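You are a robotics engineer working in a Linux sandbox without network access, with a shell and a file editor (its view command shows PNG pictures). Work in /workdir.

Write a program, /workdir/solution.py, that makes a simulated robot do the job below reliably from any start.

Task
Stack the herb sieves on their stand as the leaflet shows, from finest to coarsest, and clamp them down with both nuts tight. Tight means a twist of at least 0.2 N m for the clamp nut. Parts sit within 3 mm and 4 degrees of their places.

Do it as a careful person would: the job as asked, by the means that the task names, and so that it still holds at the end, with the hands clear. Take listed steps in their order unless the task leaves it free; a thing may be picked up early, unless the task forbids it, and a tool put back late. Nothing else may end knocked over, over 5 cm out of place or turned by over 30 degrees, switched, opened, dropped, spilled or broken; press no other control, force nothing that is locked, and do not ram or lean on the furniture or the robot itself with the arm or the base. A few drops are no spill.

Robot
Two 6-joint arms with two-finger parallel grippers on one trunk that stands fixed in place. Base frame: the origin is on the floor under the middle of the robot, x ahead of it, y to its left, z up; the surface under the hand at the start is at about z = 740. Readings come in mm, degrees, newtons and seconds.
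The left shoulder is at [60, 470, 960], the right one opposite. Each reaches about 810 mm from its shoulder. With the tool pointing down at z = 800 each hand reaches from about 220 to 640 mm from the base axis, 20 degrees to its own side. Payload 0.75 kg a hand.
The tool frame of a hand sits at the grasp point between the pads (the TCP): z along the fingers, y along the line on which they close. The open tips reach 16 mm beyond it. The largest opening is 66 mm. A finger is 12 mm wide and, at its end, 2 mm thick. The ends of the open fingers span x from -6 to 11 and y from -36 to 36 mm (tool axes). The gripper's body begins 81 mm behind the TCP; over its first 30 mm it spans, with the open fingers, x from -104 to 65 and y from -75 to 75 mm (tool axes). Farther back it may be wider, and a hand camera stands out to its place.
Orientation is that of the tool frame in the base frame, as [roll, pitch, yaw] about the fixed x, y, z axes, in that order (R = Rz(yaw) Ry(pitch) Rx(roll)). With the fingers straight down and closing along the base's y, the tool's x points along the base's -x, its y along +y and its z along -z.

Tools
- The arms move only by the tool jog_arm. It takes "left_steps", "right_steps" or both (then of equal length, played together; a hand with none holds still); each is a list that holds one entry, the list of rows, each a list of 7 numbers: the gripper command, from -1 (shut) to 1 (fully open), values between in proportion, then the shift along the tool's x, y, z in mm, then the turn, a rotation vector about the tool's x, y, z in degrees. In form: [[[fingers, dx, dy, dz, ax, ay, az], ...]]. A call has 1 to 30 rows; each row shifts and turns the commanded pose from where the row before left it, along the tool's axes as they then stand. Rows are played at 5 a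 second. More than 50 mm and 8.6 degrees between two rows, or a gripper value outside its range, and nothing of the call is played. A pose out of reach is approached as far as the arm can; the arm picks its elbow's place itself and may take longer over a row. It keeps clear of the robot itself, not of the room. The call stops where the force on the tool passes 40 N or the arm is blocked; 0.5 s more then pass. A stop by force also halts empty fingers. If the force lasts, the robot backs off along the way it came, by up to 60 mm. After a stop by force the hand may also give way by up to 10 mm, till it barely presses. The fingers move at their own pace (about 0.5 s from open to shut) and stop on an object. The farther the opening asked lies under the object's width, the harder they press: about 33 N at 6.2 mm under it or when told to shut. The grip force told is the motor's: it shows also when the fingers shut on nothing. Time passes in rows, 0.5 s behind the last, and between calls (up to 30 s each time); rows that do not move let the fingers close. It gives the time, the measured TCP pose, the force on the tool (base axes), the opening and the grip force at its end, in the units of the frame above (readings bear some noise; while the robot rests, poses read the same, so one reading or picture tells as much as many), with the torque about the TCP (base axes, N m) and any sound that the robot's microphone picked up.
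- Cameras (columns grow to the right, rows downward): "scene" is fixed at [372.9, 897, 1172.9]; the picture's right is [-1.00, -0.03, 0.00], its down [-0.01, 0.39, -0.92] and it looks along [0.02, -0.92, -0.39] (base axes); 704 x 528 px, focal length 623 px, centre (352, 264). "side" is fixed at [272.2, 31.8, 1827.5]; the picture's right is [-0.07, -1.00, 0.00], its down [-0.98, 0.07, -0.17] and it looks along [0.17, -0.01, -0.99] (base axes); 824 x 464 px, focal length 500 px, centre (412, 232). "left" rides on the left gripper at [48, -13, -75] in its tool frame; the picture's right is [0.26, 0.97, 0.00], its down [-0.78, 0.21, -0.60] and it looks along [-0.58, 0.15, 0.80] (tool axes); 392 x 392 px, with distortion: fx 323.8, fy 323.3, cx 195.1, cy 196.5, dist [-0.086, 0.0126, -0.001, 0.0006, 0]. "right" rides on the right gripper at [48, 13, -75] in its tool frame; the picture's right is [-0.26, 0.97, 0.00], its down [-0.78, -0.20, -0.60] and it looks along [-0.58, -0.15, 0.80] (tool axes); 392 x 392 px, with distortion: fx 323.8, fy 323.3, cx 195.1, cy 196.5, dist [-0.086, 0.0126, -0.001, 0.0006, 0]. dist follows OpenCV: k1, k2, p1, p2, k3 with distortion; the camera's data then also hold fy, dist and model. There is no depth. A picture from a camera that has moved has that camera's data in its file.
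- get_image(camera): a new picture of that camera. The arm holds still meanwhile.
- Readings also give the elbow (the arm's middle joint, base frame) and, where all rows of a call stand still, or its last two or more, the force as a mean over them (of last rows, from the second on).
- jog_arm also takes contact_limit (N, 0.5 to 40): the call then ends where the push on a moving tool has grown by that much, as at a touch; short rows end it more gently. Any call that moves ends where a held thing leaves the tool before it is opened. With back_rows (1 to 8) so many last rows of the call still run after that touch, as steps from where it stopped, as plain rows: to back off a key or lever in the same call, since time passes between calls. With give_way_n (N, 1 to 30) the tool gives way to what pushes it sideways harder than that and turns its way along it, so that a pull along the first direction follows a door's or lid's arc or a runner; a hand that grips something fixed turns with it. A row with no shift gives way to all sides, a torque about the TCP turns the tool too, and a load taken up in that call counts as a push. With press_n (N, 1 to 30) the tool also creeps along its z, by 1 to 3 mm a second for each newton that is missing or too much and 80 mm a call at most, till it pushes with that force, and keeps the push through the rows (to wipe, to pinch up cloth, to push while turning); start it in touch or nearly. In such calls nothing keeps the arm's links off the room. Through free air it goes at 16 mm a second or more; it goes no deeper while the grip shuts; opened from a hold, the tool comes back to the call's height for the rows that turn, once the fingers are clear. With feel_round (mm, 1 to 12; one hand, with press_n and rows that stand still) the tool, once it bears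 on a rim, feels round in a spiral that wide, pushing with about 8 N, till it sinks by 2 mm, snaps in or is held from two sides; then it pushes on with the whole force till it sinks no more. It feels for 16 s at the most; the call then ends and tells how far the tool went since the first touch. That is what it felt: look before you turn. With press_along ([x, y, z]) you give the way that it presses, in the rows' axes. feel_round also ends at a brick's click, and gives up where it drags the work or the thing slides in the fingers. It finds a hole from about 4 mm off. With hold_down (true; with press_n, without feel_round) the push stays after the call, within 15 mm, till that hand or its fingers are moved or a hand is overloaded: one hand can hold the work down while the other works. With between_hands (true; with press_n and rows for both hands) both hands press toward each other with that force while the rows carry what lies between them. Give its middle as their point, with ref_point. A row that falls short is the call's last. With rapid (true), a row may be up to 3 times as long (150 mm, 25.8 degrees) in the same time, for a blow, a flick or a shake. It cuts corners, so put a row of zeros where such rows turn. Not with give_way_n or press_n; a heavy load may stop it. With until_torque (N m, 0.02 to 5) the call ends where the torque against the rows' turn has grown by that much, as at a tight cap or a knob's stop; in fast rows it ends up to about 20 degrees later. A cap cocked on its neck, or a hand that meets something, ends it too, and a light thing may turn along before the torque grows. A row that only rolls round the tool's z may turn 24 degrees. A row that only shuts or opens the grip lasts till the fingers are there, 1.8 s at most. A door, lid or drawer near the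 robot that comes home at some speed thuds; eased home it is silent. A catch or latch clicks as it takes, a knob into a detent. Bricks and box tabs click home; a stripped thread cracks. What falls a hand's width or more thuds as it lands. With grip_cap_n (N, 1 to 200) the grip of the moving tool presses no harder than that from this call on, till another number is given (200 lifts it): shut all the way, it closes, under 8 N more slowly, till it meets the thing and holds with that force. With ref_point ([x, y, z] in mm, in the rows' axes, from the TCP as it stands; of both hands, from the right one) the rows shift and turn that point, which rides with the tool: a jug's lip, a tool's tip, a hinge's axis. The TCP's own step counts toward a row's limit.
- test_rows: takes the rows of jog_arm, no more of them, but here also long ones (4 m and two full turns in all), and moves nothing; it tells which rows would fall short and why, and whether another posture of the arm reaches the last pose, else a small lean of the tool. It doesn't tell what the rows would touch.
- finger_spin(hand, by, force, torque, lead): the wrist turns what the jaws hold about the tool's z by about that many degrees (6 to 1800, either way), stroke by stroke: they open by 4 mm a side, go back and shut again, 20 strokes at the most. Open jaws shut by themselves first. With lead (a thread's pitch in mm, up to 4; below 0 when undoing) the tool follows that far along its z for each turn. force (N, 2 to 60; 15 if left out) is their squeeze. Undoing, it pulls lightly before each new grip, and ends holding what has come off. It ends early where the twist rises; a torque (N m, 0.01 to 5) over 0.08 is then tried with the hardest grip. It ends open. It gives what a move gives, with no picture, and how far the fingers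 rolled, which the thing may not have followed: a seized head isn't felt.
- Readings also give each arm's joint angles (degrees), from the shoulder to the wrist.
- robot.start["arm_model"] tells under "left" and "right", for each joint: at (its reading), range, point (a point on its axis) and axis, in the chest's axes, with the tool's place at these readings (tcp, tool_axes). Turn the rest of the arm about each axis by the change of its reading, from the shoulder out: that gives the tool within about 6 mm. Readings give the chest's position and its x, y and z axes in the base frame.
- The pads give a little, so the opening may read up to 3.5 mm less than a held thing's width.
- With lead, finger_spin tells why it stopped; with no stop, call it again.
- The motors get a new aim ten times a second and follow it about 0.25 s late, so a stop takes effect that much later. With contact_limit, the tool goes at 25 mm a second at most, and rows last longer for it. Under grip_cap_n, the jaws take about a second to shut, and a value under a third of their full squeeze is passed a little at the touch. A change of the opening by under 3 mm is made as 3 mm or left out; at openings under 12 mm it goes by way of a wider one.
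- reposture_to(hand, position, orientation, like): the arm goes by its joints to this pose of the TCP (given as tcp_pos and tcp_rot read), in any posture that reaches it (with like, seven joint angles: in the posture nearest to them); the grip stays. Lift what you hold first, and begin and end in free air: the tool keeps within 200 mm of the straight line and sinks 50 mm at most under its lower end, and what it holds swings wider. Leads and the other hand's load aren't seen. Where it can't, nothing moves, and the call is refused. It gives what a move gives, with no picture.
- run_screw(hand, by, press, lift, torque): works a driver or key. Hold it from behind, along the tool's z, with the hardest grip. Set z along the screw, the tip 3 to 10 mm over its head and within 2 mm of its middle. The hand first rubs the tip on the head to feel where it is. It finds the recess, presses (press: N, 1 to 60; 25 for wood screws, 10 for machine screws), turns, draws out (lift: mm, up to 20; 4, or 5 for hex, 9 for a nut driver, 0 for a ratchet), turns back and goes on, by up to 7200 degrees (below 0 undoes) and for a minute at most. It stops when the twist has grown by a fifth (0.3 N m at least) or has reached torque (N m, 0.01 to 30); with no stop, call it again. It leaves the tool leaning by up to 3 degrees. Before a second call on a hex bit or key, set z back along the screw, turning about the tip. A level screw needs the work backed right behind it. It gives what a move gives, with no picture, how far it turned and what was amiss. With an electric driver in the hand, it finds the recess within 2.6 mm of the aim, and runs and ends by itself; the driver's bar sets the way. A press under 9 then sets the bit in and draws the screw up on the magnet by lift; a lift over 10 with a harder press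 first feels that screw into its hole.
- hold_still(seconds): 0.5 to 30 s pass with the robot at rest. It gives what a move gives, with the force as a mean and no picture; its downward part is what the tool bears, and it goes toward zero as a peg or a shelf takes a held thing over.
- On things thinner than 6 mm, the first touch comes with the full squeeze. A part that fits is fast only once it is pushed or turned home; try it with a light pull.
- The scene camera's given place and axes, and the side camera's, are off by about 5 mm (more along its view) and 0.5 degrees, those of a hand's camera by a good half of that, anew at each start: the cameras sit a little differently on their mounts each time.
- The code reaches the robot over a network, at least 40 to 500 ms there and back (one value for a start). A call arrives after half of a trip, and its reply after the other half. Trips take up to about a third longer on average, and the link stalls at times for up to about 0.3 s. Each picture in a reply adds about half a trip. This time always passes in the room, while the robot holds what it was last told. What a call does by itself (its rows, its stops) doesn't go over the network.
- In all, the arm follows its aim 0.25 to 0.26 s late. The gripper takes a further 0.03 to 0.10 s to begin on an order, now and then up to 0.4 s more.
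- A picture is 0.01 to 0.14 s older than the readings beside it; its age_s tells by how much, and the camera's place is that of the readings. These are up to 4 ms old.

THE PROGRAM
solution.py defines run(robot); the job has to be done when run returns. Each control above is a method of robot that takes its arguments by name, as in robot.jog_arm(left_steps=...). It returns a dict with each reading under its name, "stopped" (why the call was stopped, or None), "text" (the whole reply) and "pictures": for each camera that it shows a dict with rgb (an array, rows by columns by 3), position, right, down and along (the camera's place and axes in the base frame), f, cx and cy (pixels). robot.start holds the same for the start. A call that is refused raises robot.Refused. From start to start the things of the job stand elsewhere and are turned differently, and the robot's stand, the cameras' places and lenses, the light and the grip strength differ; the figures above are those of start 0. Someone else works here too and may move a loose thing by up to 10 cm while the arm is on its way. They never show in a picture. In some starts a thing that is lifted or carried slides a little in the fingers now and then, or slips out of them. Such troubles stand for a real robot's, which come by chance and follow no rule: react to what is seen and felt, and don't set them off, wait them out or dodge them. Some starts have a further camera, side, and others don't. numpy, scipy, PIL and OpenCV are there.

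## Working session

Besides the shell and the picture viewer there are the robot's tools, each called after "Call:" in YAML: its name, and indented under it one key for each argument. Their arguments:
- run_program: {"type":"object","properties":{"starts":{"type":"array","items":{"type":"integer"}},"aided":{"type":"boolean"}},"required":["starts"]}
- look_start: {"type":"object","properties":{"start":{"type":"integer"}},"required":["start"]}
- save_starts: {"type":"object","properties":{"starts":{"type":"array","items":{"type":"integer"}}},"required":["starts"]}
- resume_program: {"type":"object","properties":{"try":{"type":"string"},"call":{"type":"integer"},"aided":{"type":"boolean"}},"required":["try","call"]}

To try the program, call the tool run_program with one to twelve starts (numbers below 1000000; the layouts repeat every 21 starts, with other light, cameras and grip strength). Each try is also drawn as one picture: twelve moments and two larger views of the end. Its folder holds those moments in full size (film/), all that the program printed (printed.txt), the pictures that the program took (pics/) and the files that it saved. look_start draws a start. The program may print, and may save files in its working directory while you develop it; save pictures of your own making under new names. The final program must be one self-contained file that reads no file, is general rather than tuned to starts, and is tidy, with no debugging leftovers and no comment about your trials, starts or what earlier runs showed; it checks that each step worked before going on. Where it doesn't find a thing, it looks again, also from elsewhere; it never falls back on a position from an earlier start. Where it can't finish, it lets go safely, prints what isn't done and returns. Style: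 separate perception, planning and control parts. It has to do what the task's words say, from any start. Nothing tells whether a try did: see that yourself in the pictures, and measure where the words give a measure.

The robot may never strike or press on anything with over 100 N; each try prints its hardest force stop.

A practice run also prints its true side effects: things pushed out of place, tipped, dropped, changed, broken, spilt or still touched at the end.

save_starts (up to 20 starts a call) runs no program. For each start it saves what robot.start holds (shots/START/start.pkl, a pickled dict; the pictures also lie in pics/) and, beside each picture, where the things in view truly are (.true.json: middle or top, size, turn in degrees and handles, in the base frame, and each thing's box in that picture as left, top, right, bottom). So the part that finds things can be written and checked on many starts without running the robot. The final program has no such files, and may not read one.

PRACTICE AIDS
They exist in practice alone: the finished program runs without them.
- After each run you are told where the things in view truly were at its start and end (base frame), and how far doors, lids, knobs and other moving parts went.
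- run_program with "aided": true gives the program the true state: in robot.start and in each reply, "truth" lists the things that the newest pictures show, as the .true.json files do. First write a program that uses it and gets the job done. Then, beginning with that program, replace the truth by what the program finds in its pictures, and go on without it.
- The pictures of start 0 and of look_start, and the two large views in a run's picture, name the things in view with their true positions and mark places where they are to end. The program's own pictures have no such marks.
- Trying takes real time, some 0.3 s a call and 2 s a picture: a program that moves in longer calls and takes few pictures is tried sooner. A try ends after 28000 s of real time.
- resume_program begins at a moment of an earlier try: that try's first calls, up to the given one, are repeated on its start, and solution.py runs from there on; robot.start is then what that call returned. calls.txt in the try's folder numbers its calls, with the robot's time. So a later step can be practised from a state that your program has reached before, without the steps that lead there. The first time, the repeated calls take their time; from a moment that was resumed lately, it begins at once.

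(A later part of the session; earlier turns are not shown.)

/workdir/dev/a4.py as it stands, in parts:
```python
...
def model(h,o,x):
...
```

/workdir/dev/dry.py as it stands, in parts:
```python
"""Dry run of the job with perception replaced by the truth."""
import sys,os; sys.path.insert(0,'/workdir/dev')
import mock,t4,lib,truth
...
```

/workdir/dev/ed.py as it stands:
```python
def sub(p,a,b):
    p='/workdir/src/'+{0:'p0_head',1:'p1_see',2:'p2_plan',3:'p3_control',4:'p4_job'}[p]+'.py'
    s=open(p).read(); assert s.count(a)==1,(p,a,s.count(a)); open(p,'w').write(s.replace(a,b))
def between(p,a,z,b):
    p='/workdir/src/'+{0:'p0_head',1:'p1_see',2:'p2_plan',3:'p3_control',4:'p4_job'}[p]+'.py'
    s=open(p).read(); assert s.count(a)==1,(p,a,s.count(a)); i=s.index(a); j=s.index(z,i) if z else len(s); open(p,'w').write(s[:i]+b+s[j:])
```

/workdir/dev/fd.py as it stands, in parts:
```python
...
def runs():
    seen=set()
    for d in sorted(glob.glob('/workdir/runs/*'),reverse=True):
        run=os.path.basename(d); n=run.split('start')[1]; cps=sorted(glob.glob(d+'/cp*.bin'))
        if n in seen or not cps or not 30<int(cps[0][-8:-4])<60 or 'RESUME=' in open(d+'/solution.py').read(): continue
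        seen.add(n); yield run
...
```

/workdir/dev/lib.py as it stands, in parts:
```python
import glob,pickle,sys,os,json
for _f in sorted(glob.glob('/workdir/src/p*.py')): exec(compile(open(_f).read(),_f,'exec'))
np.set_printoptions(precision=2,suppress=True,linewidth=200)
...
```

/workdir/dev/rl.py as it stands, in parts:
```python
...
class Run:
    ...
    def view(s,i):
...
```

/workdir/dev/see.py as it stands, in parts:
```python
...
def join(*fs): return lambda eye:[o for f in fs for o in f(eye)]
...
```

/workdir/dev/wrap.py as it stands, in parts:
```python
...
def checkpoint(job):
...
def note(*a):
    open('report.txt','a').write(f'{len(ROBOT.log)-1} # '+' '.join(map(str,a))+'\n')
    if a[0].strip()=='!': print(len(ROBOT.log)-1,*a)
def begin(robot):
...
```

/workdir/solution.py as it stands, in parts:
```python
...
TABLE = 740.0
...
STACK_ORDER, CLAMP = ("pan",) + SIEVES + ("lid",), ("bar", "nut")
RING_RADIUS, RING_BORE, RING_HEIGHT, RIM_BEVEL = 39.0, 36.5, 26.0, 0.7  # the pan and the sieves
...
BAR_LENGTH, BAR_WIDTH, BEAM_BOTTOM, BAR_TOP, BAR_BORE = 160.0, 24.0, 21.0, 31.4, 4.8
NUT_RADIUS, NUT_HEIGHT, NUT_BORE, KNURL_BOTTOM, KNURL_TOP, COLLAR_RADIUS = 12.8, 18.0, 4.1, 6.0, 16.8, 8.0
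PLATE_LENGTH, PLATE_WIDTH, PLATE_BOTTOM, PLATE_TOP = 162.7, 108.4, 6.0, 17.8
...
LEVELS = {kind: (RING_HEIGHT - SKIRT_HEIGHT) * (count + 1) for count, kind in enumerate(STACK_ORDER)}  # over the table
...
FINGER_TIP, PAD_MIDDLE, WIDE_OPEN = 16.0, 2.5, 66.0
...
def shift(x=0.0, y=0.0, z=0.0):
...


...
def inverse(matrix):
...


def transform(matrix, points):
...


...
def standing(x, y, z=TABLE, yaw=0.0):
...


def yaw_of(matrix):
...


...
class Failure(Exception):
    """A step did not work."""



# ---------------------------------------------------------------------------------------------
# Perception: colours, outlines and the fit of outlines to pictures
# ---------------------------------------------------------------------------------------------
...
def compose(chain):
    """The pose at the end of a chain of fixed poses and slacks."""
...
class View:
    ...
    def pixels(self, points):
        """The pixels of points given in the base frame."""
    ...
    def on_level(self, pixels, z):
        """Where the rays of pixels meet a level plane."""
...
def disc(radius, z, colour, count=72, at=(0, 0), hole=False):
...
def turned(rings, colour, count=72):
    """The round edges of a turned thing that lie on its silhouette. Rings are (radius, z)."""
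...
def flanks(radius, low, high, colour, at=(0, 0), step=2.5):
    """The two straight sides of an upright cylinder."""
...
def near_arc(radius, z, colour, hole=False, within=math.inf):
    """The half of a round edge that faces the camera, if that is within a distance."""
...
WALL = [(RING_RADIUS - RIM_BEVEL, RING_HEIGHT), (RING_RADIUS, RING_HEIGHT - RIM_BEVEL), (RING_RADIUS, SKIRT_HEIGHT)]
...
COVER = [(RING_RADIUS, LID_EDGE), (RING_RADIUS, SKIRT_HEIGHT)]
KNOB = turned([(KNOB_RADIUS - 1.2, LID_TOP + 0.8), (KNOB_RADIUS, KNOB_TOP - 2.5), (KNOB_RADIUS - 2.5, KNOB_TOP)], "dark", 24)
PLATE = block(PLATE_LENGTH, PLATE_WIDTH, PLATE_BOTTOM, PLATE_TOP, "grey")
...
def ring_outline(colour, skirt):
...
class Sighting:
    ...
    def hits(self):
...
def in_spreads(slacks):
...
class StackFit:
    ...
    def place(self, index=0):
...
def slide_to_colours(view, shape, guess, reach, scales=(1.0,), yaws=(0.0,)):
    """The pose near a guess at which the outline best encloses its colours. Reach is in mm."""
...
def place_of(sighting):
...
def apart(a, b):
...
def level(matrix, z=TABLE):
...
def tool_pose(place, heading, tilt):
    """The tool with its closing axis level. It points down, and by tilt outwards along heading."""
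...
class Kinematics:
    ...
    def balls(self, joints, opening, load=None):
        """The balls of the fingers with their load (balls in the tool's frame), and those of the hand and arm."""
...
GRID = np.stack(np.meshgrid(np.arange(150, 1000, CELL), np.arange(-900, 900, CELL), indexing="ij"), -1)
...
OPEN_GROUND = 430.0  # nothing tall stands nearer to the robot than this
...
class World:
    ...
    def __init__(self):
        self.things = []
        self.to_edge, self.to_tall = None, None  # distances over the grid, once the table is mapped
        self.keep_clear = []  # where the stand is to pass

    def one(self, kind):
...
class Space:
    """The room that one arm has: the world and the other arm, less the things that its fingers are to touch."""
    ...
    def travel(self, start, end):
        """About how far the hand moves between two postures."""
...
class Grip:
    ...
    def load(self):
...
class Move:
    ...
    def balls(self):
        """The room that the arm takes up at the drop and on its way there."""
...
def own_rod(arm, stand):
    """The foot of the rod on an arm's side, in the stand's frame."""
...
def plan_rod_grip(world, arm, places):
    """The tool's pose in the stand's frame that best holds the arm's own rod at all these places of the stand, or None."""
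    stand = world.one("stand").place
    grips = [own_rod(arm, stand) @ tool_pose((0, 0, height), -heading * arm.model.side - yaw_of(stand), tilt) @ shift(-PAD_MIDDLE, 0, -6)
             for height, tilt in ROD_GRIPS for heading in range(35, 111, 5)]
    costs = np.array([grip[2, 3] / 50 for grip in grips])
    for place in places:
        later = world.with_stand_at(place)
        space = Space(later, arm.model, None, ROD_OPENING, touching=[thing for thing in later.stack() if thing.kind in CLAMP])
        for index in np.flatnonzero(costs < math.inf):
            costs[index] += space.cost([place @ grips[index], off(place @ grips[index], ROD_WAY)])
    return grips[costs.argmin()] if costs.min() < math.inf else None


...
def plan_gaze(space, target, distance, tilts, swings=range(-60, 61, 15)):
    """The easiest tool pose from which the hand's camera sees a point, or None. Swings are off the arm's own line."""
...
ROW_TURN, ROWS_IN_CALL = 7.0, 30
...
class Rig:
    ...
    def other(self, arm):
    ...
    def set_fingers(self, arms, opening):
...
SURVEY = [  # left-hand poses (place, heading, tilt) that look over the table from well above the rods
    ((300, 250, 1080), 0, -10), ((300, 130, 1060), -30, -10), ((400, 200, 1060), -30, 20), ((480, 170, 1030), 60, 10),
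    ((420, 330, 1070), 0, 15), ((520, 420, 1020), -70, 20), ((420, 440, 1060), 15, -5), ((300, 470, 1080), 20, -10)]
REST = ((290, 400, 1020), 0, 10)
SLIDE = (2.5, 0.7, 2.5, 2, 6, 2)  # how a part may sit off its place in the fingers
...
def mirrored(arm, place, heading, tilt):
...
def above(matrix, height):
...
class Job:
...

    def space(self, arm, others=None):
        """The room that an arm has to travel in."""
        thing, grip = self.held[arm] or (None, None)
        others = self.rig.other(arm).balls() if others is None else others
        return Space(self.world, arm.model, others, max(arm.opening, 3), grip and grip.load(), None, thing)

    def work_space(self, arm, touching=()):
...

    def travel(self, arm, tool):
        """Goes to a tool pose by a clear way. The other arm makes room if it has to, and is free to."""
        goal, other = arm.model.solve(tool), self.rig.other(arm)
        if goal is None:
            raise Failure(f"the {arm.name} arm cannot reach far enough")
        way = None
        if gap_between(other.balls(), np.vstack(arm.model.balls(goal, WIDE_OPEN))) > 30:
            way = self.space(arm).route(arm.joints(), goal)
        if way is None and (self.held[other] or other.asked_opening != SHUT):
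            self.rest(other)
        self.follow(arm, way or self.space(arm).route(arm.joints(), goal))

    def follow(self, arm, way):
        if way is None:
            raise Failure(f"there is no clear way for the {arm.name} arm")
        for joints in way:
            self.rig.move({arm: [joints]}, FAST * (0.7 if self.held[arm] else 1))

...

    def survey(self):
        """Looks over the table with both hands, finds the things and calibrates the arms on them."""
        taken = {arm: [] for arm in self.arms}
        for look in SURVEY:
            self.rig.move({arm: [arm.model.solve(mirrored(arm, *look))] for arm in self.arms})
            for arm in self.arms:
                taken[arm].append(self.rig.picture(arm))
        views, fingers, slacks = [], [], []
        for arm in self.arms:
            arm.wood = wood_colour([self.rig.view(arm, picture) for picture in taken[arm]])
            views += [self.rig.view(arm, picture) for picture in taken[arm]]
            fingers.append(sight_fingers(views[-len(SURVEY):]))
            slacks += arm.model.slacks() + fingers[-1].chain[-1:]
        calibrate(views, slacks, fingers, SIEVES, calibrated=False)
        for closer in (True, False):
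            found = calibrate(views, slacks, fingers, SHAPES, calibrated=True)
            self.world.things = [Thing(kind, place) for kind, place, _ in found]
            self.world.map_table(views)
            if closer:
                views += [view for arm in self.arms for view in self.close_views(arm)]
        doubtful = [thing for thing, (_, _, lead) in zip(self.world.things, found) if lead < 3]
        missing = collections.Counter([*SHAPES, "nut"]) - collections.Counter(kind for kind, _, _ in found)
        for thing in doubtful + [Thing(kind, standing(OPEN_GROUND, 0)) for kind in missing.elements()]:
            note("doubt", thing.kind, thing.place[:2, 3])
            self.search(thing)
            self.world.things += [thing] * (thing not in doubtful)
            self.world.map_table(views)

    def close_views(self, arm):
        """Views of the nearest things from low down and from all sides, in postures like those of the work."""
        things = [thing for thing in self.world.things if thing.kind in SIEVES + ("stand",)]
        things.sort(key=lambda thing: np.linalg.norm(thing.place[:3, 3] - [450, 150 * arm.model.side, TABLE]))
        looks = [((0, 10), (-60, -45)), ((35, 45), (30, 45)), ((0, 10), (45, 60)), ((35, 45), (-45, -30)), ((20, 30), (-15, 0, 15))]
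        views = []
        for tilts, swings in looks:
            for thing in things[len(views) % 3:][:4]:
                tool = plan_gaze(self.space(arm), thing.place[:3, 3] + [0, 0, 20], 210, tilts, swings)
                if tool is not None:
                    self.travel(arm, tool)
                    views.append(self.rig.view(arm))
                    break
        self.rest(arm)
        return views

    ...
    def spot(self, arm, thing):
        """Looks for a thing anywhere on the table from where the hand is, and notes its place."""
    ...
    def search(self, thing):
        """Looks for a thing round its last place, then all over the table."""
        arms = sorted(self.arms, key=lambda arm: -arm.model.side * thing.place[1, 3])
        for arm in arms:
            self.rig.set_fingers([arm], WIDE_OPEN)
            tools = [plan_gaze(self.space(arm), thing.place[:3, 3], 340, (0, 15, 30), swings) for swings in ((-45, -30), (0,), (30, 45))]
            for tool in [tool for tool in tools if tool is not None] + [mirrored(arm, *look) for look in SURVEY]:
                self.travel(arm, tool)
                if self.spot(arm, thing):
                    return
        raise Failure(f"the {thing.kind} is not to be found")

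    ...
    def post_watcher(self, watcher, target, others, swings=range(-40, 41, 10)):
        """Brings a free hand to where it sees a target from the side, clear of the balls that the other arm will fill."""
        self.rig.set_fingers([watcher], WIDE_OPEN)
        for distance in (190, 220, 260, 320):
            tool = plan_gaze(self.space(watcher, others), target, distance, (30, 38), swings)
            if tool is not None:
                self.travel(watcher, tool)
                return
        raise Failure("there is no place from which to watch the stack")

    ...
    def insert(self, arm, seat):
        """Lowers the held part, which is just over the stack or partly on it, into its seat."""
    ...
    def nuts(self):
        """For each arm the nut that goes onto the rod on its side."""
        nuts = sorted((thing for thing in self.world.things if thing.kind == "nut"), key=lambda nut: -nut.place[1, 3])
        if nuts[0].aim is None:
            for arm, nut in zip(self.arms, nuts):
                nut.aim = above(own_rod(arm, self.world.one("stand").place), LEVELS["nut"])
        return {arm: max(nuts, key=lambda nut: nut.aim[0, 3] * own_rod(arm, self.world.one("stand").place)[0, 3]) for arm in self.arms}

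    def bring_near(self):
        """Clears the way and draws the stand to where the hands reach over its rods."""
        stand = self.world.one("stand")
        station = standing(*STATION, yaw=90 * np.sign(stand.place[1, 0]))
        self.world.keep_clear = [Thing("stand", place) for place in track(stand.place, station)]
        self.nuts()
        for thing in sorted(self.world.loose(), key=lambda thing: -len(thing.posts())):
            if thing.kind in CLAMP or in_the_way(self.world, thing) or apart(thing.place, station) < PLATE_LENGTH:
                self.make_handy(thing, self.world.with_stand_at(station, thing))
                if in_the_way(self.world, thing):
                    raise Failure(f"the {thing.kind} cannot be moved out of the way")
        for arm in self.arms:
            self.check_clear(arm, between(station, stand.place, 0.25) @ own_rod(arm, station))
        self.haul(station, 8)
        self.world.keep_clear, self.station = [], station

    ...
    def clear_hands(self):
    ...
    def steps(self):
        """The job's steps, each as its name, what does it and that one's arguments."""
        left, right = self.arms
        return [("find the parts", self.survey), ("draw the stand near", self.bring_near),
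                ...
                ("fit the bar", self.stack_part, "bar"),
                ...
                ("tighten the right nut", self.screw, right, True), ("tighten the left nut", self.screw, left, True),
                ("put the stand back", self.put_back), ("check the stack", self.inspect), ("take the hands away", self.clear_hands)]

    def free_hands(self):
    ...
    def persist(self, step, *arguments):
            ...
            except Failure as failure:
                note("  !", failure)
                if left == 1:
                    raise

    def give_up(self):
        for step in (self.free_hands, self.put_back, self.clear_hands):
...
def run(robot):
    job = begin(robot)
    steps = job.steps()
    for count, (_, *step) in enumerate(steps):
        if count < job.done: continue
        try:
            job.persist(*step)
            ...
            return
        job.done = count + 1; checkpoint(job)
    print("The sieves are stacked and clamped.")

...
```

```bash
cd /workdir; cat > /tmp/e.py <<'E'
import sys; sys.path.insert(0,'/workdir/dev')
from ed import *
sub(0,'''    """A step did not work."""
''','''    """A step did not work."""


class NoWay(Failure):
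    """An arm has no way to get to a pose, and has stayed where it was."""
''')
sub(2,'''        self.to_edge, self.to_tall = None, None  # distances over the grid, once the table is mapped
''','''        self.to_edge, self.to_tall = 0 * GRID[..., 0], OPEN_GROUND - GRID[..., 0]  # distances over the grid
''')
sub(4,'''            raise Failure(f"the {arm.name} arm cannot reach far enough")''','''            raise NoWay(f"the {arm.name} arm cannot reach far enough")''')
sub(4,'''            raise Failure(f"there is no clear way for the {arm.name} arm")''','''            raise NoWay(f"there is no clear way for the {arm.name} arm")''')
sub(4,'''    def survey(self):
        """Looks over the table with both hands, finds the things and calibrates the arms on them."""
''','''    def look_from(self, arm, tool):
        """Takes an empty hand, wide open, to a pose to look from. Tells whether there was such a pose, and a way to it."""
        if tool is None:
            return False
        if arm.asked_opening != WIDE_OPEN:
            self.rig.set_fingers([arm], WIDE_OPEN)
        try:
            self.travel(arm, tool)
        except NoWay:
            return False
        return True

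    def gaze_space(self, arm, others=None):
        """The room that an arm has to look from, with its fingers wide open."""
        return Space(self.world, arm.model, self.rig.other(arm).balls() if others is None else others, WIDE_OPEN)

    def survey(self):
        """Looks over the table with both hands, finds the things and calibrates the arms on them."""
        if self.world.things:
            self.clear_hands()
''')
sub(4,'''    def space(self, arm, others=None):
        """The room that an arm has to travel in."""
        thing, grip = self.held[arm] or (None, None)
        others = self.rig.other(arm).balls() if others is None else others
        return Space(self.world, arm.model, others, max(arm.opening, 3), grip and grip.load(), None, thing)
''','''    def space(self, arm):
        """The room that an arm has to travel in."""
        thing, grip = self.held[arm] or (None, None)
        return Space(self.world, arm.model, self.rig.other(arm).balls(), max(arm.opening, 3), grip and grip.load(), None, thing)
''')
sub(4,'''                tool = plan_gaze(self.space(arm), thing.place[:3, 3] + [0, 0, 20], 210, tilts, swings)
                if tool is not None:
                    self.travel(arm, tool)
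''','''                if self.look_from(arm, plan_gaze(self.gaze_space(arm), thing.place[:3, 3] + [0, 0, 20], 210, tilts, swings)):
''')
between(4,'''        arms = sorted(self.arms, key=lambda arm: -arm.model.side * thing.place[1, 3])''','''        raise Failure(f"the {thing.kind} is not to be found")''','''        for arm in sorted(self.arms, key=lambda arm: -arm.model.side * thing.place[1, 3]):
            tools = [plan_gaze(self.gaze_space(arm), thing.place[:3, 3], 340, (0, 15, 30), swings)
                     for swings in ((-45, -30), (0,), (30, 45))]
            for tool in tools + [mirrored(arm, *look) for look in SURVEY]:
                if self.look_from(arm, tool) and self.spot(arm, thing):
                    return
''')
sub(4,'''        self.rig.set_fingers([arm], WIDE_OPEN)
        tool = plan_gaze(self.space(arm), place[:3, 3] * [1, 1, 0] + [0, 0, TABLE], 340, (0, 15, 30))
        if tool is None:
            return
        self.travel(arm, tool)
''','''        if not self.look_from(arm, plan_gaze(self.gaze_space(arm), level(place)[:3, 3], 340, (0, 15, 30))):
            return
''')
sub(4,'''        self.rig.set_fingers([watcher], WIDE_OPEN)
        for distance in (190, 220, 260, 320):
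            tool = plan_gaze(self.space(watcher, others), target, distance, (30, 38), swings)
            if tool is not None:
                self.travel(watcher, tool)
                return
''','''        for distance in (190, 220, 260, 320):
            if self.look_from(watcher, plan_gaze(self.gaze_space(watcher, others), target, distance, (30, 38), swings)):
                return
''')
sub(4,'''                note("  !", failure)
                if left == 1:
                    raise
''','''                note("  !", failure)
                if left == 1:
                    raise
                print(f"Trying again, because {failure}.")
''')
E
python3 /tmp/e.py; sed -i "s/    if a\[0\].strip()=='!': print(len(ROBOT.log)-1,\*a)/    pass/" dev/wrap.py; cat > dev/final.sh <<'E'
#!/bin/bash
# final.sh: the parts without the development hooks
cd /workdir; python3 - <<'P'
import glob,re
s='\n\n'.join(open(f).read().strip('\n')+'\n' for f in sorted(glob.glob('src/p*.py')))
s=re.sub(r'(?m)^ +(note|report)\(.*\n','',s)
s=s.replace('job = begin(robot)','job = Job(robot)').replace('        if count < job.done: continue\n','').replace('        job.done = count + 1; checkpoint(job)\n','')
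open('solution.py','w').write(s)
P
E
chmod +x dev/final.sh; dev/final.sh; grep -n -E "note\(|report\(|checkpoint|begin\(|\.done" solution.py; awk '{n[int(length($0)/10)]++} END{for(k=11;k<17;k++)print k*10,n[k]}' solution.py; awk 'length($0)>130{print NR": "length($0)": "$0}' solution.py; python3 -m pyflakes solution.py; python3 -m pycodestyle --version
```

```text
1438:        self.note(start)
1442:    def note(self, reply):
1561:            arm.note(reply)
110 102
120 57
130 18
140 1
150 1
160 
381: 132:     return ring_outline(colour, skirt) + [near_arc(RING_BORE, RING_HEIGHT, colour, hole=True), near_arc(*WALL[0], None, within=140)]
399: 136:     "nut": [turned([(COLLAR_RADIUS, 0), (NUT_RADIUS, KNURL_BOTTOM), (NUT_RADIUS, KNURL_TOP), (NUT_RADIUS - 0.9, NUT_HEIGHT)], None, 48),
588: 132:         fits.append((sum(s.hits() for s in sightings) - in_spreads(slacks) @ in_spreads(slacks), [slack.value for slack in slacks]))
600: 135: PLAY = {"ring": (1.2, 1.2, 0.2, 0.15, 0.15, 0), "bar": (0.7, 0.7, 0.7, 1, 1, 0.7), "nut": (0.3, 0.3, 0.5, 0.5, 0.5, 0)}  # in the seats
615: 133:         layers = [(compose(chain)[2, 3] + (BAR_TOP + 5 if kind in CLAMP else 16), shape, chain) for kind, shape, chain in self.parts]
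748: 139:             guess = standing(*view.on_level(view.pixels(transform(guess, (0, 0, PLATE_TOP))), TABLE + PLATE_TOP)[0, :2], yaw=yaw_of(guess))
991: 142:             posts += [(side * x, y, radius, PLATE_TOP + 2) for x, y, radius in ((57, 0, 26), (73, 46, 11), (73, -46, 11)) for side in (1, -1)]
1338: 137:     grips = [own_rod(arm, stand) @ tool_pose((0, 0, height), -heading * arm.model.side - yaw_of(stand), tilt) @ shift(-PAD_MIDDLE, 0, -6)
1366: 131:     left, right = (transform(arm.tool() @ inverse(grip) @ own_rod(arm, before), (0, 0, grip[2, 3])) for arm, grip in grips.items())
1535: 136:         rows = np.maximum(np.linalg.norm(steps[:, :3], axis=1) / speed, np.linalg.norm(steps[:, 3:], axis=1) / min(ROW_TURN, speed / 2))
1540: 131:     return {arm: np.array([np.interp(shares * lengths[arm][-1], lengths[arm], joint) for joint in fine[arm].T]).T for arm in paths}
1651: 133: SLIPS = [(along, 0, out, 0, swung, 0) for swung in (0, 9, -9, 20, -20) for out in (0, 5) for along in (0, 3, -3)[:1 if swung else 3]]
1779: 132:         looks = [((0, 10), (-60, -45)), ((35, 45), (30, 45)), ((0, 10), (45, 60)), ((35, 45), (-45, -30)), ((20, 30), (-15, 0, 15))]
1828: 131:             thing = min((thing for thing in loose if thing.kind == kind), key=lambda thing: apart(thing.place, place_of(sighting)))
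1926: 152:             self.post_watcher(arm, target, np.array([[target[0] - back, target[1] - 90 * arm.model.side, target[2] + back, 70] for back in (100, 200)]))
2136: 135:         return {arm: max(nuts, key=lambda nut: nut.aim[0, 3] * own_rod(arm, self.world.one("stand").place)[0, 3]) for arm in self.arms}
2255: 132:                 ("put the stand back", self.put_back), ("check the stack", self.inspect), ("take the hands away", self.clear_hands)]
python3.13: No module named pyflakes
python3.13: No module named pycodestyle
```

```bash
cd /workdir; cat > /tmp/e.py <<'E'
import sys; sys.path.insert(0,'/workdir/dev')
from ed import *
sub(1,'''    return ring_outline(colour, skirt) + [near_arc(RING_BORE, RING_HEIGHT, colour, hole=True), near_arc(*WALL[0], None, within=140)]
''','''    rim = [near_arc(RING_BORE, RING_HEIGHT, colour, hole=True), near_arc(*WALL[0], None, within=140)]
    return ring_outline(colour, skirt) + rim
''')
sub(1,'''    "nut": [turned([(COLLAR_RADIUS, 0), (NUT_RADIUS, KNURL_BOTTOM), (NUT_RADIUS, KNURL_TOP), (NUT_RADIUS - 0.9, NUT_HEIGHT)], None, 48),
            flanks(NUT_RADIUS, KNURL_BOTTOM, KNURL_TOP, None, step=1.5), near_arc(NUT_RADIUS, KNURL_TOP, "grey"),
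            disc(NUT_BORE, NUT_HEIGHT, None, 36, hole=True)]}''','''    "nut": [turned(KNURL, None, 48), flanks(NUT_RADIUS, KNURL_BOTTOM, KNURL_TOP, None, step=1.5),
            near_arc(NUT_RADIUS, KNURL_TOP, "grey"), disc(NUT_BORE, NUT_HEIGHT, None, 36, hole=True)]}''')
sub(1,'''KNOB = turned(''','''KNURL = [(COLLAR_RADIUS, 0), (NUT_RADIUS, KNURL_BOTTOM), (NUT_RADIUS, KNURL_TOP), (NUT_RADIUS - 0.9, NUT_HEIGHT)]
KNOB = turned(''')
sub(1,'''        fits.append((sum(s.hits() for s in sightings) - in_spreads(slacks) @ in_spreads(slacks), [slack.value for slack in slacks]))
''','''        score = sum(sighting.hits() for sighting in sightings) - in_spreads(slacks) @ in_spreads(slacks)
        fits.append((score, [slack.value for slack in slacks]))
''')
sub(1,'''PLAY = {"ring": (1.2, 1.2, 0.2, 0.15, 0.15, 0), "bar": (0.7, 0.7, 0.7, 1, 1, 0.7), "nut": (0.3, 0.3, 0.5, 0.5, 0.5, 0)}  # in the seats
''','''PLAY = {  # how the parts may sit off their seats
    "ring": (1.2, 1.2, 0.2, 0.15, 0.15, 0), "bar": (0.7, 0.7, 0.7, 1, 1, 0.7), "nut": (0.3, 0.3, 0.5, 0.5, 0.5, 0)}
''')
sub(1,'''        layers = [(compose(chain)[2, 3] + (BAR_TOP + 5 if kind in CLAMP else 16), shape, chain) for kind, shape, chain in self.parts]
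''','''        layers = [(compose(chain)[2, 3] + (BAR_TOP + 5 if kind in CLAMP else 16), shape, chain)
                  for kind, shape, chain in self.parts]
''')
sub(1,'''            guess = standing(*view.on_level(view.pixels(transform(guess, (0, 0, PLATE_TOP))), TABLE + PLATE_TOP)[0, :2], yaw=yaw_of(guess))
            guess = slide_to_colours(view, [PLATE], guess, reach, yaws=yaws)
''','''            x, y, _ = view.on_level(view.pixels(transform(guess, (0, 0, PLATE_TOP))), TABLE + PLATE_TOP)[0]
            guess = slide_to_colours(view, [PLATE], standing(x, y, yaw=yaw_of(guess)), reach, yaws=yaws)
''')
sub(2,'''            posts += [(side * x, y, radius, PLATE_TOP + 2) for x, y, radius in ((57, 0, 26), (73, 46, 11), (73, -46, 11)) for side in (1, -1)]
''','''            posts += [(side * x, y, radius, PLATE_TOP + 2)
                      for x, y, radius in ((57, 0, 26), (73, 46, 11), (73, -46, 11)) for side in (1, -1)]
''')
sub(2,'''    stand = world.one("stand").place
    grips = [own_rod(arm, stand) @ tool_pose((0, 0, height), -heading * arm.model.side - yaw_of(stand), tilt) @ shift(-PAD_MIDDLE, 0, -6)
''','''    stand, pads = world.one("stand").place, shift(-PAD_MIDDLE, 0, -6)
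    grips = [own_rod(arm, stand) @ tool_pose((0, 0, height), -heading * arm.model.side - yaw_of(stand), tilt) @ pads
''')
sub(2,'''    left, right = (transform(arm.tool() @ inverse(grip) @ own_rod(arm, before), (0, 0, grip[2, 3])) for arm, grip in grips.items())
''','''    left, right = (transform(arm.tool() @ inverse(grip) @ own_rod(arm, before), (0, 0, grip[2, 3]))
                   for arm, grip in grips.items())
''')
sub(3,'''        rows = np.maximum(np.linalg.norm(steps[:, :3], axis=1) / speed, np.linalg.norm(steps[:, 3:], axis=1) / min(ROW_TURN, speed / 2))
''','''        shifts, turns = np.linalg.norm(steps[:, :3], axis=1), np.linalg.norm(steps[:, 3:], axis=1)
        rows = np.maximum(shifts / speed, turns / min(ROW_TURN, speed / 2))
''')
sub(3,'''    return {arm: np.array([np.interp(shares * lengths[arm][-1], lengths[arm], joint) for joint in fine[arm].T]).T for arm in paths}
''','''    return {arm: np.array([np.interp(shares * length[-1], length, joint) for joint in fine[arm].T]).T
            for arm, length in lengths.items()}
''')
sub(3,'''        self.note(start)''','''        self.read(start)''')
sub(3,'''    def note(self, reply):''','''    def read(self, reply):''')
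sub(3,'''            arm.note(reply)''','''            arm.read(reply)''')
sub(4,'''SLIPS = [(along, 0, out, 0, swung, 0) for swung in (0, 9, -9, 20, -20) for out in (0, 5) for along in (0, 3, -3)[:1 if swung else 3]]
''','''SLIPS = [(along, 0, out, 0, swung, 0)  # and where to look for it if it has slid farther
         for swung in (0, 9, -9, 20, -20) for out in (0, 5) for along in ((0,) if swung else (0, 3, -3))]
''')
sub(4,'''        looks = [((0, 10), (-60, -45)), ((35, 45), (30, 45)), ((0, 10), (45, 60)), ((35, 45), (-45, -30)), ((20, 30), (-15, 0, 15))]
        views = []
        for tilts, swings in looks:
''','''        views = []
        for tilts, swings in CLOSE_LOOKS:
''')
sub(4,'''REST = (''','''CLOSE_LOOKS = [  # choices of tilts and swings
    ((0, 10), (-60, -45)), ((35, 45), (30, 45)), ((0, 10), (45, 60)), ((35, 45), (-45, -30)), ((20, 30), (-15, 0, 15))]
REST = (''')
between(4,'''            thing = min((thing for thing in loose if thing.kind == kind)''','''                self.search(thing)
                if apart(thing.place, before)''','''            gaps = {thing: apart(thing.place, place_of(sighting)) for thing in loose if thing.kind == kind}
            thing = min(gaps, key=gaps.get)
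            if 15 < gaps[thing] < 140:
                note("doubt", thing.kind, thing.place[:2, 3], place_of(sighting)[:2, 3])
                before = thing.place
''')
sub(4,'''            self.post_watcher(arm, target, np.array([[target[0] - back, target[1] - 90 * arm.model.side, target[2] + back, 70] for back in (100, 200)]))
''','''            other_hand = np.array([(*(target + [-back, -90 * arm.model.side, back]), 70) for back in (100, 200)])
            self.post_watcher(arm, target, other_hand)
''')
between(4,'''        nuts = sorted((thing for thing in self.world.things if thing.kind == "nut")''','''    def bring_near''','''        nuts = sorted((thing for thing in self.world.things if thing.kind == "nut"), key=lambda nut: -nut.place[1, 3])
        rods = {arm: own_rod(arm, self.world.one("stand").place) for arm in self.arms}
        if nuts[0].aim is None:
            for rod, nut in zip(rods.values(), nuts):
                nut.aim = above(rod, LEVELS["nut"])
        return {arm: min(nuts, key=lambda nut: apart(nut.aim, rod)) for arm, rod in rods.items()}

''')
sub(4,'''                ("put the stand back", self.put_back), ("check the stack", self.inspect), ("take the hands away", self.clear_hands)]''','''                ("put the stand back", self.put_back), ("check the stack", self.inspect),
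                ("take the hands away", self.clear_hands)]''')
g='''    def gaze_space(self, arm, others=None):
        """The room that an arm has to look from, with its fingers wide open."""
        return Space(self.world, arm.model, self.rig.other(arm).balls() if others is None else others, WIDE_OPEN)

'''
sub(4,g,''); sub(4,'    def travel(self, arm, tool):',g+'    def travel(self, arm, tool):')
E
python3 /tmp/e.py; sed -i 's/a\.note(/a.read(/g' dev/rl.py dev/sv.py; dev/final.sh; awk 'length($0)>130{print NR": "length($0)}' solution.py; python3 - <<'E'
import re,ast,collections
s=open('/workdir/solution.py').read(); t=ast.parse(s); c=collections.Counter(re.findall(r'\w+',s))
names=[n.name for n in ast.walk(t) if isinstance(n,(ast.FunctionDef,ast.ClassDef))]+[n.id for n in ast.walk(t) if isinstance(n,ast.Name) and isinstance(n.ctx,ast.Store)]+[n.attr for n in ast.walk(t) if isinstance(n,ast.Attribute) and isinstance(n.ctx,ast.Store)]
print([n for n in set(names) if c[n]<2])
for f in ast.walk(t):
    if isinstance(f,ast.FunctionDef):
        st={n.id for n in ast.walk(f) if isinstance(n,ast.Name) and isinstance(n.ctx,ast.Store)}|{a.arg for a in f.args.args}; ld={n.id for n in ast.walk(f) if isinstance(n,ast.Name) and isinstance(n.ctx,ast.Load)}
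        if st-ld-{'_','self'}: print(f.name,st-ld-{'_','self'})
import builtins
defined=set(names)|{a.arg for n in ast.walk(t) if isinstance(n,ast.arguments) for a in n.args+[x for x in (n.vararg,n.kwarg) if x]}|{(a.asname or a.name) for n in ast.walk(t) if isinstance(n,(ast.Import,ast.ImportFrom)) for a in n.names}|set(dir(builtins))|{n.name for n in ast.walk(t) if isinstance(n,ast.ExceptHandler)}
print({n.id for n in ast.walk(t) if isinstance(n,ast.Name)}-defined)
E
export OMP_NUM_THREADS=1; (python3 dev/dry.py all 0 5 > /tmp/d1.txt 2>&1 &  python3 dev/dry.py all 12 18 > /tmp/d2.txt 2>&1; wait); cut -c1-230 /tmp/d1.txt /tmp/d2.txt; sed -n '/^class Job/,/def confirm/p' solution.py; tail -32 solution.py
```

```text
[]
set()
0 [400, 2811] carry bar left 0 [410. 180.]; carry lid right 0 [ 400. -200.]; green left 41 1
5 [439, 3161] carry bar right 41 [ 585. -585.]; carry green right 0 [ 344. -203.]; carry purple left 35 [ 330. -138.]; carry nut left 10 [400. 198.]
12 [435, 3079] carry blue left 0 [492. 316.]; carry purple right 20 [ 437. -206.]; carry orange left 0 [584. 318.]; carry nut left 46 [ 311. -126.]
18 [416, 2926] carry yellow left 0 [353. 183.]; carry orange right 0 [ 420. -232.]; carry nut right 20 [ 342. -161.]; green left 41 1; blue right 41 -1; purple left 41 1
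class Job:
    def __init__(self, robot):
        self.rig, self.world = Rig(robot), World()
        self.arms = self.rig.arms
        self.held = {arm: None for arm in self.arms}
        self.home, self.station = None, None  # where the stand was found, and where it is wanted for the work

    def space(self, arm):
        """The room that an arm has to travel in."""
        thing, grip = self.held[arm] or (None, None)
        return Space(self.world, arm.model, self.rig.other(arm).balls(), max(arm.opening, 3), grip and grip.load(), None, thing)

    def work_space(self, arm, touching=()):
        """The room that an arm has to put down what it holds. The other arm can get out of the way."""
        thing, grip = self.held[arm]
        return Space(self.world, arm.model, None, grip.opening, grip.load(), touching, thing)

    def gaze_space(self, arm, others=None):
        """The room that an arm has to look from, with its fingers wide open."""
        return Space(self.world, arm.model, self.rig.other(arm).balls() if others is None else others, WIDE_OPEN)

    def travel(self, arm, tool):
        """Goes to a tool pose by a clear way. The other arm makes room if it has to, and is free to."""
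        goal, other = arm.model.solve(tool), self.rig.other(arm)
        if goal is None:
            raise NoWay(f"the {arm.name} arm cannot reach far enough")
        way = None
        if gap_between(other.balls(), np.vstack(arm.model.balls(goal, WIDE_OPEN))) > 30:
            way = self.space(arm).route(arm.joints(), goal)
        if way is None and (self.held[other] or other.asked_opening != SHUT):
            self.rest(other)
        self.follow(arm, way or self.space(arm).route(arm.joints(), goal))

    def follow(self, arm, way):
        if way is None:
            raise NoWay(f"there is no clear way for the {arm.name} arm")
        for joints in way:
            self.rig.move({arm: [joints]}, FAST * (0.7 if self.held[arm] else 1))

    def rest(self, arm):
        self.follow(arm, self.space(arm).route(arm.joints(), arm.model.solve(mirrored(arm, *REST))))

    def look_from(self, arm, tool):
        """Takes an empty hand, wide open, to a pose to look from. Tells whether there was such a pose, and a way to it."""
        if tool is None:
            return False
        if arm.asked_opening != WIDE_OPEN:
            self.rig.set_fingers([arm], WIDE_OPEN)
        try:
            self.travel(arm, tool)
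        except NoWay:
            return False
        return True

    def survey(self):
        """Looks over the table with both hands, finds the things and calibrates the arms on them."""
        if self.world.things:
            self.clear_hands()
        taken = {arm: [] for arm in self.arms}
        for look in SURVEY:
            self.rig.move({arm: [arm.model.solve(mirrored(arm, *look))] for arm in self.arms})
            for arm in self.arms:
                taken[arm].append(self.rig.picture(arm))
        views, fingers, slacks = [], [], []
        for arm in self.arms:
            arm.wood = wood_colour([self.rig.view(arm, picture) for picture in taken[arm]])
            views += [self.rig.view(arm, picture) for picture in taken[arm]]
            fingers.append(sight_fingers(views[-len(SURVEY):]))
            slacks += arm.model.slacks() + fingers[-1].chain[-1:]
        calibrate(views, slacks, fingers, SIEVES, calibrated=False)
        for closer in (True, False):
            found = calibrate(views, slacks, fingers, SHAPES, calibrated=True)
            self.world.things = [Thing(kind, place) for kind, place, _ in found]
            self.world.map_table(views)
            if closer:
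                views += [view for arm in self.arms for view in self.close_views(arm)]
        doubtful = [thing for thing, (_, _, lead) in zip(self.world.things, found) if lead < 3]
        missing = collections.Counter([*SHAPES, "nut"]) - collections.Counter(kind for kind, _, _ in found)
        for thing in doubtful + [Thing(kind, standing(OPEN_GROUND, 0)) for kind in missing.elements()]:
            self.search(thing)
            self.world.things += [thing] * (thing not in doubtful)
            self.world.map_table(views)

    def close_views(self, arm):
        """Views of the nearest things from low down and from all sides, in postures like those of the work."""
        things = [thing for thing in self.world.things if thing.kind in SIEVES + ("stand",)]
        things.sort(key=lambda thing: np.linalg.norm(thing.place[:3, 3] - [450, 150 * arm.model.side, TABLE]))
        views = []
        for tilts, swings in CLOSE_LOOKS:
            for thing in things[len(views) % 3:][:4]:
                if self.look_from(arm, plan_gaze(self.gaze_space(arm), thing.place[:3, 3] + [0, 0, 20], 210, tilts, swings)):
                    views.append(self.rig.view(arm))
                    break
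        self.rest(arm)
        return views

    def confirm(self, arm, thing):
                thing.lost = False
        if self.station is not None and apart(self.world.one("stand").place, self.station) > 25:
            self.bring_near()

    def persist(self, step, *arguments):
        """Does a step, and after a mishap tidies up and tries it again."""
        for left in range(TRIES, 0, -1):
            try:
                self.recover()
                return step(*arguments)
            except Failure as failure:
                if left == 1:
                    raise
                print(f"Trying again, because {failure}.")

    def give_up(self):
        for step in (self.free_hands, self.put_back, self.clear_hands):
            with contextlib.suppress(Failure):
                step()


def run(robot):
    job = Job(robot)
    steps = job.steps()
    for count, (_, *step) in enumerate(steps):
        try:
            job.persist(*step)
        except Failure as failure:
            job.give_up()
            print(f"Stopped because {failure}. Not done: {', '.join(name for name, *_ in steps[count:])}.")
            return
    print("The sieves are stacked and clamped.")
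```

```bash
cd /workdir; cp solution.py dev/final_v1.txt; rm -rf src_v5; cp -r src src_v5
```

```text
(no output)
```

Call:
run_program:
  starts: [100,101,102,103,104,105]

```text
start 100: the program ran to its end; ended at 1613 s after 907 calls; force stops 0; side effects: none; picture: runs/038_start100/film.png
truly, at the start (base frame, mm): catch pan middle [281.0, -346.0, 753.0], turned 3.0 degrees; green sieve middle [323.0, 106.0, 753.0], turned -148.0 degrees; red sieve middle [454.0, 191.0, 753.0], turned 104.0 degrees; blue sieve middle [523.0, -139.0, 753.0], turned 84.0 degrees; yellow sieve middle [680.0, 380.0, 753.0], turned -40.0 degrees; purple sieve middle [660.0, 89.0, 753.0], turned -103.0 degrees; orange sieve middle [363.0, -176.0, 753.0], turned -37.0 degrees; sieve lid middle [523.0, -254.0, 753.0], turned 125.0 degrees; clamp bar middle [679.0, 232.0, 755.0], turned 22.0 degrees; clamp nut middle [512.0, 391.0, 749.0], turned -51.0 degrees; clamp nut middle [379.0, -283.0, 749.0], turned -40.0 degrees; sieve stand middle [520.0, 30.0, 847.0], turned -90.0 degrees
truly, at the end (base frame, mm): catch pan middle [511.0, 31.0, 772.0], turned 124.0 degrees; green sieve middle [511.0, 31.0, 791.0], turned 152.0 degrees; red sieve middle [512.0, 30.0, 810.0], turned 49.0 degrees; blue sieve middle [512.0, 30.0, 829.0], turned 108.0 degrees; yellow sieve middle [511.0, 29.0, 848.0], turned -58.0 degrees; purple sieve middle [511.0, 29.0, 867.0], turned -93.0 degrees; orange sieve middle [512.0, 28.0, 886.0], turned 6.0 degrees; sieve lid middle [512.0, 29.0, 905.0], turned 156.0 degrees; clamp bar middle [512.0, 29.0, 917.0], turned -92.0 degrees; clamp nut middle [513.0, 94.0, 942.0], turned -73.0 degrees; clamp nut middle [509.0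, -34.0, 941.0], turned -97.0 degrees
Trying again, because the purple has moved.
The sieves are stacked and clamped.

start 101: the program ran to its end; ended at 1371 s after 832 calls; force stops 0; side effects: none; picture: runs/038_start101/film.png
truly, at the start (base frame, mm): catch pan middle [517.0, -334.0, 753.0], turned -136.0 degrees; green sieve middle [354.0, 234.0, 753.0], turned 7.0 degrees; red sieve middle [485.0, 233.0, 753.0], turned -85.0 degrees; blue sieve middle [610.0, -175.0, 753.0], turned -78.0 degrees; yellow sieve middle [612.0, 318.0, 753.0], turned 163.0 degrees; purple sieve middle [654.0, 150.0, 753.0], turned -165.0 degrees; orange sieve middle [313.0, 74.0, 753.0], turned 27.0 degrees; sieve lid middle [389.0, -142.0, 753.0], turned 48.0 degrees; clamp bar middle [431.0, 71.0, 755.0], turned -90.0 degrees; clamp nut middle [379.0, 407.0, 749.0], turned 121.0 degrees; clamp nut middle [368.0, -353.0, 749.0], turned 152.0 degrees; sieve stand middle [520.0, 30.0, 847.0], turned -90.0 degrees
truly, at the end (base frame, mm): catch pan middle [514.0, 27.0, 772.0], turned -67.0 degrees; green sieve middle [515.0, 27.0, 791.0], turned -15.0 degrees; red sieve middle [515.0, 27.0, 810.0], turned -150.0 degrees; blue sieve middle [516.0, 27.0, 829.0], turned -89.0 degrees; yellow sieve middle [516.0, 28.0, 848.0], turned 108.0 degrees; purple sieve middle [516.0, 28.0, 867.0], turned -160.0 degrees; orange sieve middle [515.0, 28.0, 886.0], turned -72.0 degrees; sieve lid middle [515.0, 28.0, 905.0], turned 59.0 degrees; clamp bar middle [515.0, 27.0, 917.0], turned -90.0 degrees; clamp nut middle [515.0, 91.0, 942.0], turned -35.0 degrees; clamp nut middle [514.0, -37.0, 942.0], turned 24.0 degrees
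Trying again, because a move was stopped: stopped in row 6 (left hand): the held thing left the tool; the commanded pose is now the measured one.
The sieves are stacked and clamped.

start 102: the program ran to its end; ended at 1446 s after 820 calls; force stops 0; side effects: none; picture: runs/038_start102/film.png
truly, at the start (base frame, mm): catch pan middle [618.0, -395.0, 753.0], turned -170.0 degrees; green sieve middle [752.0, 349.0, 753.0], turned 98.0 degrees; red sieve middle [566.0, 371.0, 753.0], turned -152.0 degrees; blue sieve middle [678.0, -134.0, 753.0], turned -70.0 degrees; yellow sieve middle [374.0, 55.0, 753.0], turned -105.0 degrees; purple sieve middle [705.0, 206.0, 753.0], turned 21.0 degrees; orange sieve middle [399.0, -61.0, 753.0], turned -100.0 degrees; sieve lid middle [599.0, -266.0, 753.0], turned 96.0 degrees; clamp bar middle [459.0, 214.0, 755.0], turned 73.0 degrees; clamp nut middle [551.0, 212.0, 749.0], turned 47.0 degrees; clamp nut middle [597.0, -190.0, 749.0], turned -77.0 degrees; sieve stand middle [620.0, 30.0, 847.0], turned -90.0 degrees
truly, at the end (base frame, mm): catch pan middle [606.0, 25.0, 772.0], turned -99.0 degrees; green sieve middle [606.0, 25.0, 791.0], turned 86.0 degrees; red sieve middle [606.0, 25.0, 810.0], turned 122.0 degrees; blue sieve middle [606.0, 25.0, 829.0], turned -87.0 degrees; yellow sieve middle [606.0, 25.0, 848.0], turned -147.0 degrees; purple sieve middle [607.0, 25.0, 867.0], turned 25.0 degrees; orange sieve middle [608.0, 25.0, 886.0], turned -98.0 degrees; sieve lid middle [608.0, 24.0, 905.0], turned 134.0 degrees; clamp bar middle [606.0, 25.0, 917.0], turned 88.0 degrees; clamp nut middle [608.0, 88.0, 942.0], turned -131.0 degrees; clamp nut middle [604.0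, -40.0, 942.0], turned -19.0 degrees
The sieves are stacked and clamped.

start 103: the program ran to its end; ended at 1518 s after 902 calls; force stops 0; side effects: none; picture: runs/038_start103/film.png
truly, at the start (base frame, mm): catch pan middle [507.0, -269.0, 753.0], turned 120.0 degrees; green sieve middle [496.0, 182.0, 753.0], turned -90.0 degrees; red sieve middle [271.0, 324.0, 753.0], turned -133.0 degrees; blue sieve middle [541.0, -139.0, 753.0], turned 117.0 degrees; yellow sieve middle [599.0, 347.0, 753.0], turned -37.0 degrees; purple sieve middle [655.0, 201.0, 753.0], turned -16.0 degrees; orange sieve middle [381.0, 99.0, 753.0], turned 165.0 degrees; sieve lid middle [375.0, -369.0, 753.0], turned 165.0 degrees; clamp bar middle [316.0, -60.0, 755.0], turned 162.0 degrees; clamp nut middle [487.0, 367.0, 749.0], turned -149.0 degrees; clamp nut middle [297.0, -137.0, 749.0], turned -84.0 degrees; sieve stand middle [520.0, 30.0, 847.0], turned -90.0 degrees
truly, at the end (base frame, mm): catch pan middle [514.0, 31.0, 772.0], turned -180.0 degrees; green sieve middle [514.0, 31.0, 791.0], turned -152.0 degrees; red sieve middle [514.0, 30.0, 810.0], turned 99.0 degrees; blue sieve middle [514.0, 31.0, 829.0], turned 120.0 degrees; yellow sieve middle [514.0, 31.0, 848.0], turned -107.0 degrees; purple sieve middle [515.0, 30.0, 867.0], turned -19.0 degrees; orange sieve middle [515.0, 30.0, 886.0], turned 143.0 degrees; sieve lid middle [514.0, 30.0, 905.0], turned 156.0 degrees; clamp bar middle [515.0, 29.0, 917.0], turned -93.0 degrees; clamp nut middle [517.0, 94.0, 942.0], turned 64.0 degrees; clamp nut middle [510.0, -34.0, 942.0], turned -60.0 degrees
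The sieves are stacked and clamped.

start 104: the program ran to its end; ended at 1469 s after 896 calls; force stops 0; side effects: none; picture: runs/038_start104/film.png
truly, at the start (base frame, mm): catch pan middle [388.0, -134.0, 753.0], turned 84.0 degrees; green sieve middle [441.0, 173.0, 753.0], turned -101.0 degrees; red sieve middle [385.0, 286.0, 753.0], turned 94.0 degrees; blue sieve middle [641.0, -133.0, 753.0], turned -84.0 degrees; yellow sieve middle [623.0, 350.0, 753.0], turned -71.0 degrees; purple sieve middle [629.0, 185.0, 753.0], turned -80.0 degrees; orange sieve middle [532.0, -162.0, 753.0], turned -87.0 degrees; sieve lid middle [670.0, -253.0, 753.0], turned 71.0 degrees; clamp bar middle [471.0, 13.0, 755.0], turned 99.0 degrees; clamp nut middle [336.0, 58.0, 749.0], turned -121.0 degrees; clamp nut middle [508.0, -332.0, 749.0], turned 137.0 degrees; sieve stand middle [570.0, 30.0, 847.0], turned -90.0 degrees
truly, at the end (base frame, mm): catch pan middle [564.0, 26.0, 772.0], turned 68.0 degrees; green sieve middle [565.0, 26.0, 791.0], turned -134.0 degrees; red sieve middle [565.0, 25.0, 810.0], turned 46.0 degrees; blue sieve middle [565.0, 26.0, 829.0], turned -95.0 degrees; yellow sieve middle [565.0, 25.0, 848.0], turned -106.0 degrees; purple sieve middle [565.0, 25.0, 867.0], turned -77.0 degrees; orange sieve middle [565.0, 25.0, 886.0], turned -47.0 degrees; sieve lid middle [565.0, 25.0, 905.0], turned 125.0 degrees; clamp bar middle [564.0, 26.0, 917.0], turned 92.0 degrees; clamp nut middle [561.0, 90.0, 942.0], turned 115.0 degrees; clamp nut middle [566.0, -38.0, 942.0], turned -96.0 degrees
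Trying again, because the orange has moved.
The sieves are stacked and clamped.

start 105: the program ran to its end; ended at 1356 s after 820 calls; force stops 0; side effects: none; picture: runs/038_start105/film.png
truly, at the start (base frame, mm): catch pan middle [496.0, -302.0, 753.0], turned 66.0 degrees; green sieve middle [645.0, 239.0, 753.0], turned 104.0 degrees; red sieve middle [387.0, 265.0, 753.0], turned 95.0 degrees; blue sieve middle [617.0, -189.0, 753.0], turned -161.0 degrees; yellow sieve middle [562.0, 388.0, 753.0], turned -147.0 degrees; purple sieve middle [579.0, 124.0, 753.0], turned -97.0 degrees; orange sieve middle [500.0, -180.0, 753.0], turned -90.0 degrees; sieve lid middle [386.0, -121.0, 753.0], turned 40.0 degrees; clamp bar middle [383.0, 93.0, 755.0], turned -170.0 degrees; clamp nut middle [506.0, 255.0, 749.0], turned -75.0 degrees; clamp nut middle [542.0, -394.0, 749.0], turned -166.0 degrees; sieve stand middle [570.0, -20.0, 847.0], turned -90.0 degrees
truly, at the end (base frame, mm): catch pan middle [562.0, -15.0, 772.0], turned 136.0 degrees; green sieve middle [562.0, -14.0, 791.0], turned 63.0 degrees; red sieve middle [562.0, -14.0, 810.0], turned 33.0 degrees; blue sieve middle [562.0, -14.0, 829.0], turned 177.0 degrees; yellow sieve middle [563.0, -14.0, 848.0], turned 132.0 degrees; purple sieve middle [563.0, -15.0, 867.0], turned -75.0 degrees; orange sieve middle [563.0, -16.0, 886.0], turned -80.0 degrees; sieve lid middle [562.0, -15.0, 905.0], turned 52.0 degrees; clamp bar middle [563.0, -15.0, 917.0], turned 87.0 degrees; clamp nut middle [566.0, 49.0, 942.0], turned 120.0 degrees; clamp nut middle [558.0, -79.0, 942.0], turned -49.0 degrees
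Trying again, because the lid has moved.
The sieves are stacked and clamped.
```

```bash
cd /workdir; cat > dev/ends.py <<'E'
import sys,glob,cv2,numpy as np
ims=[]
for d in sorted(glob.glob(f'/workdir/runs/{sys.argv[1]}_*')):
    im=cv2.imread(d+'/film.png')[600:1000,50:590].copy(); cv2.putText(im,d.split('_')[-1],(5,22),0,.7,(255,255,255),2); ims.append(im)
ims+=[0*ims[0]]*(-len(ims)%3)
cv2.imwrite('/tmp/v.png',np.vstack([np.hstack(ims[i:i+3]) for i in range(0,len(ims),3)]))
E
python3 dev/ends.py 038; ls runs/038_start100 runs/038_start100/film
```

```text
runs/038_start100:
calls.txt
film
film.png
pics
printed.txt
solution.py

runs/038_start100/film:
00_0s.png
01_56s.png
02_130s.png
03_185s.png
04_264s.png
05_365s.png
06_569s.png
07_783s.png
08_965s.png
09_1132s.png
10_1392s.png
11_1613s.png
```

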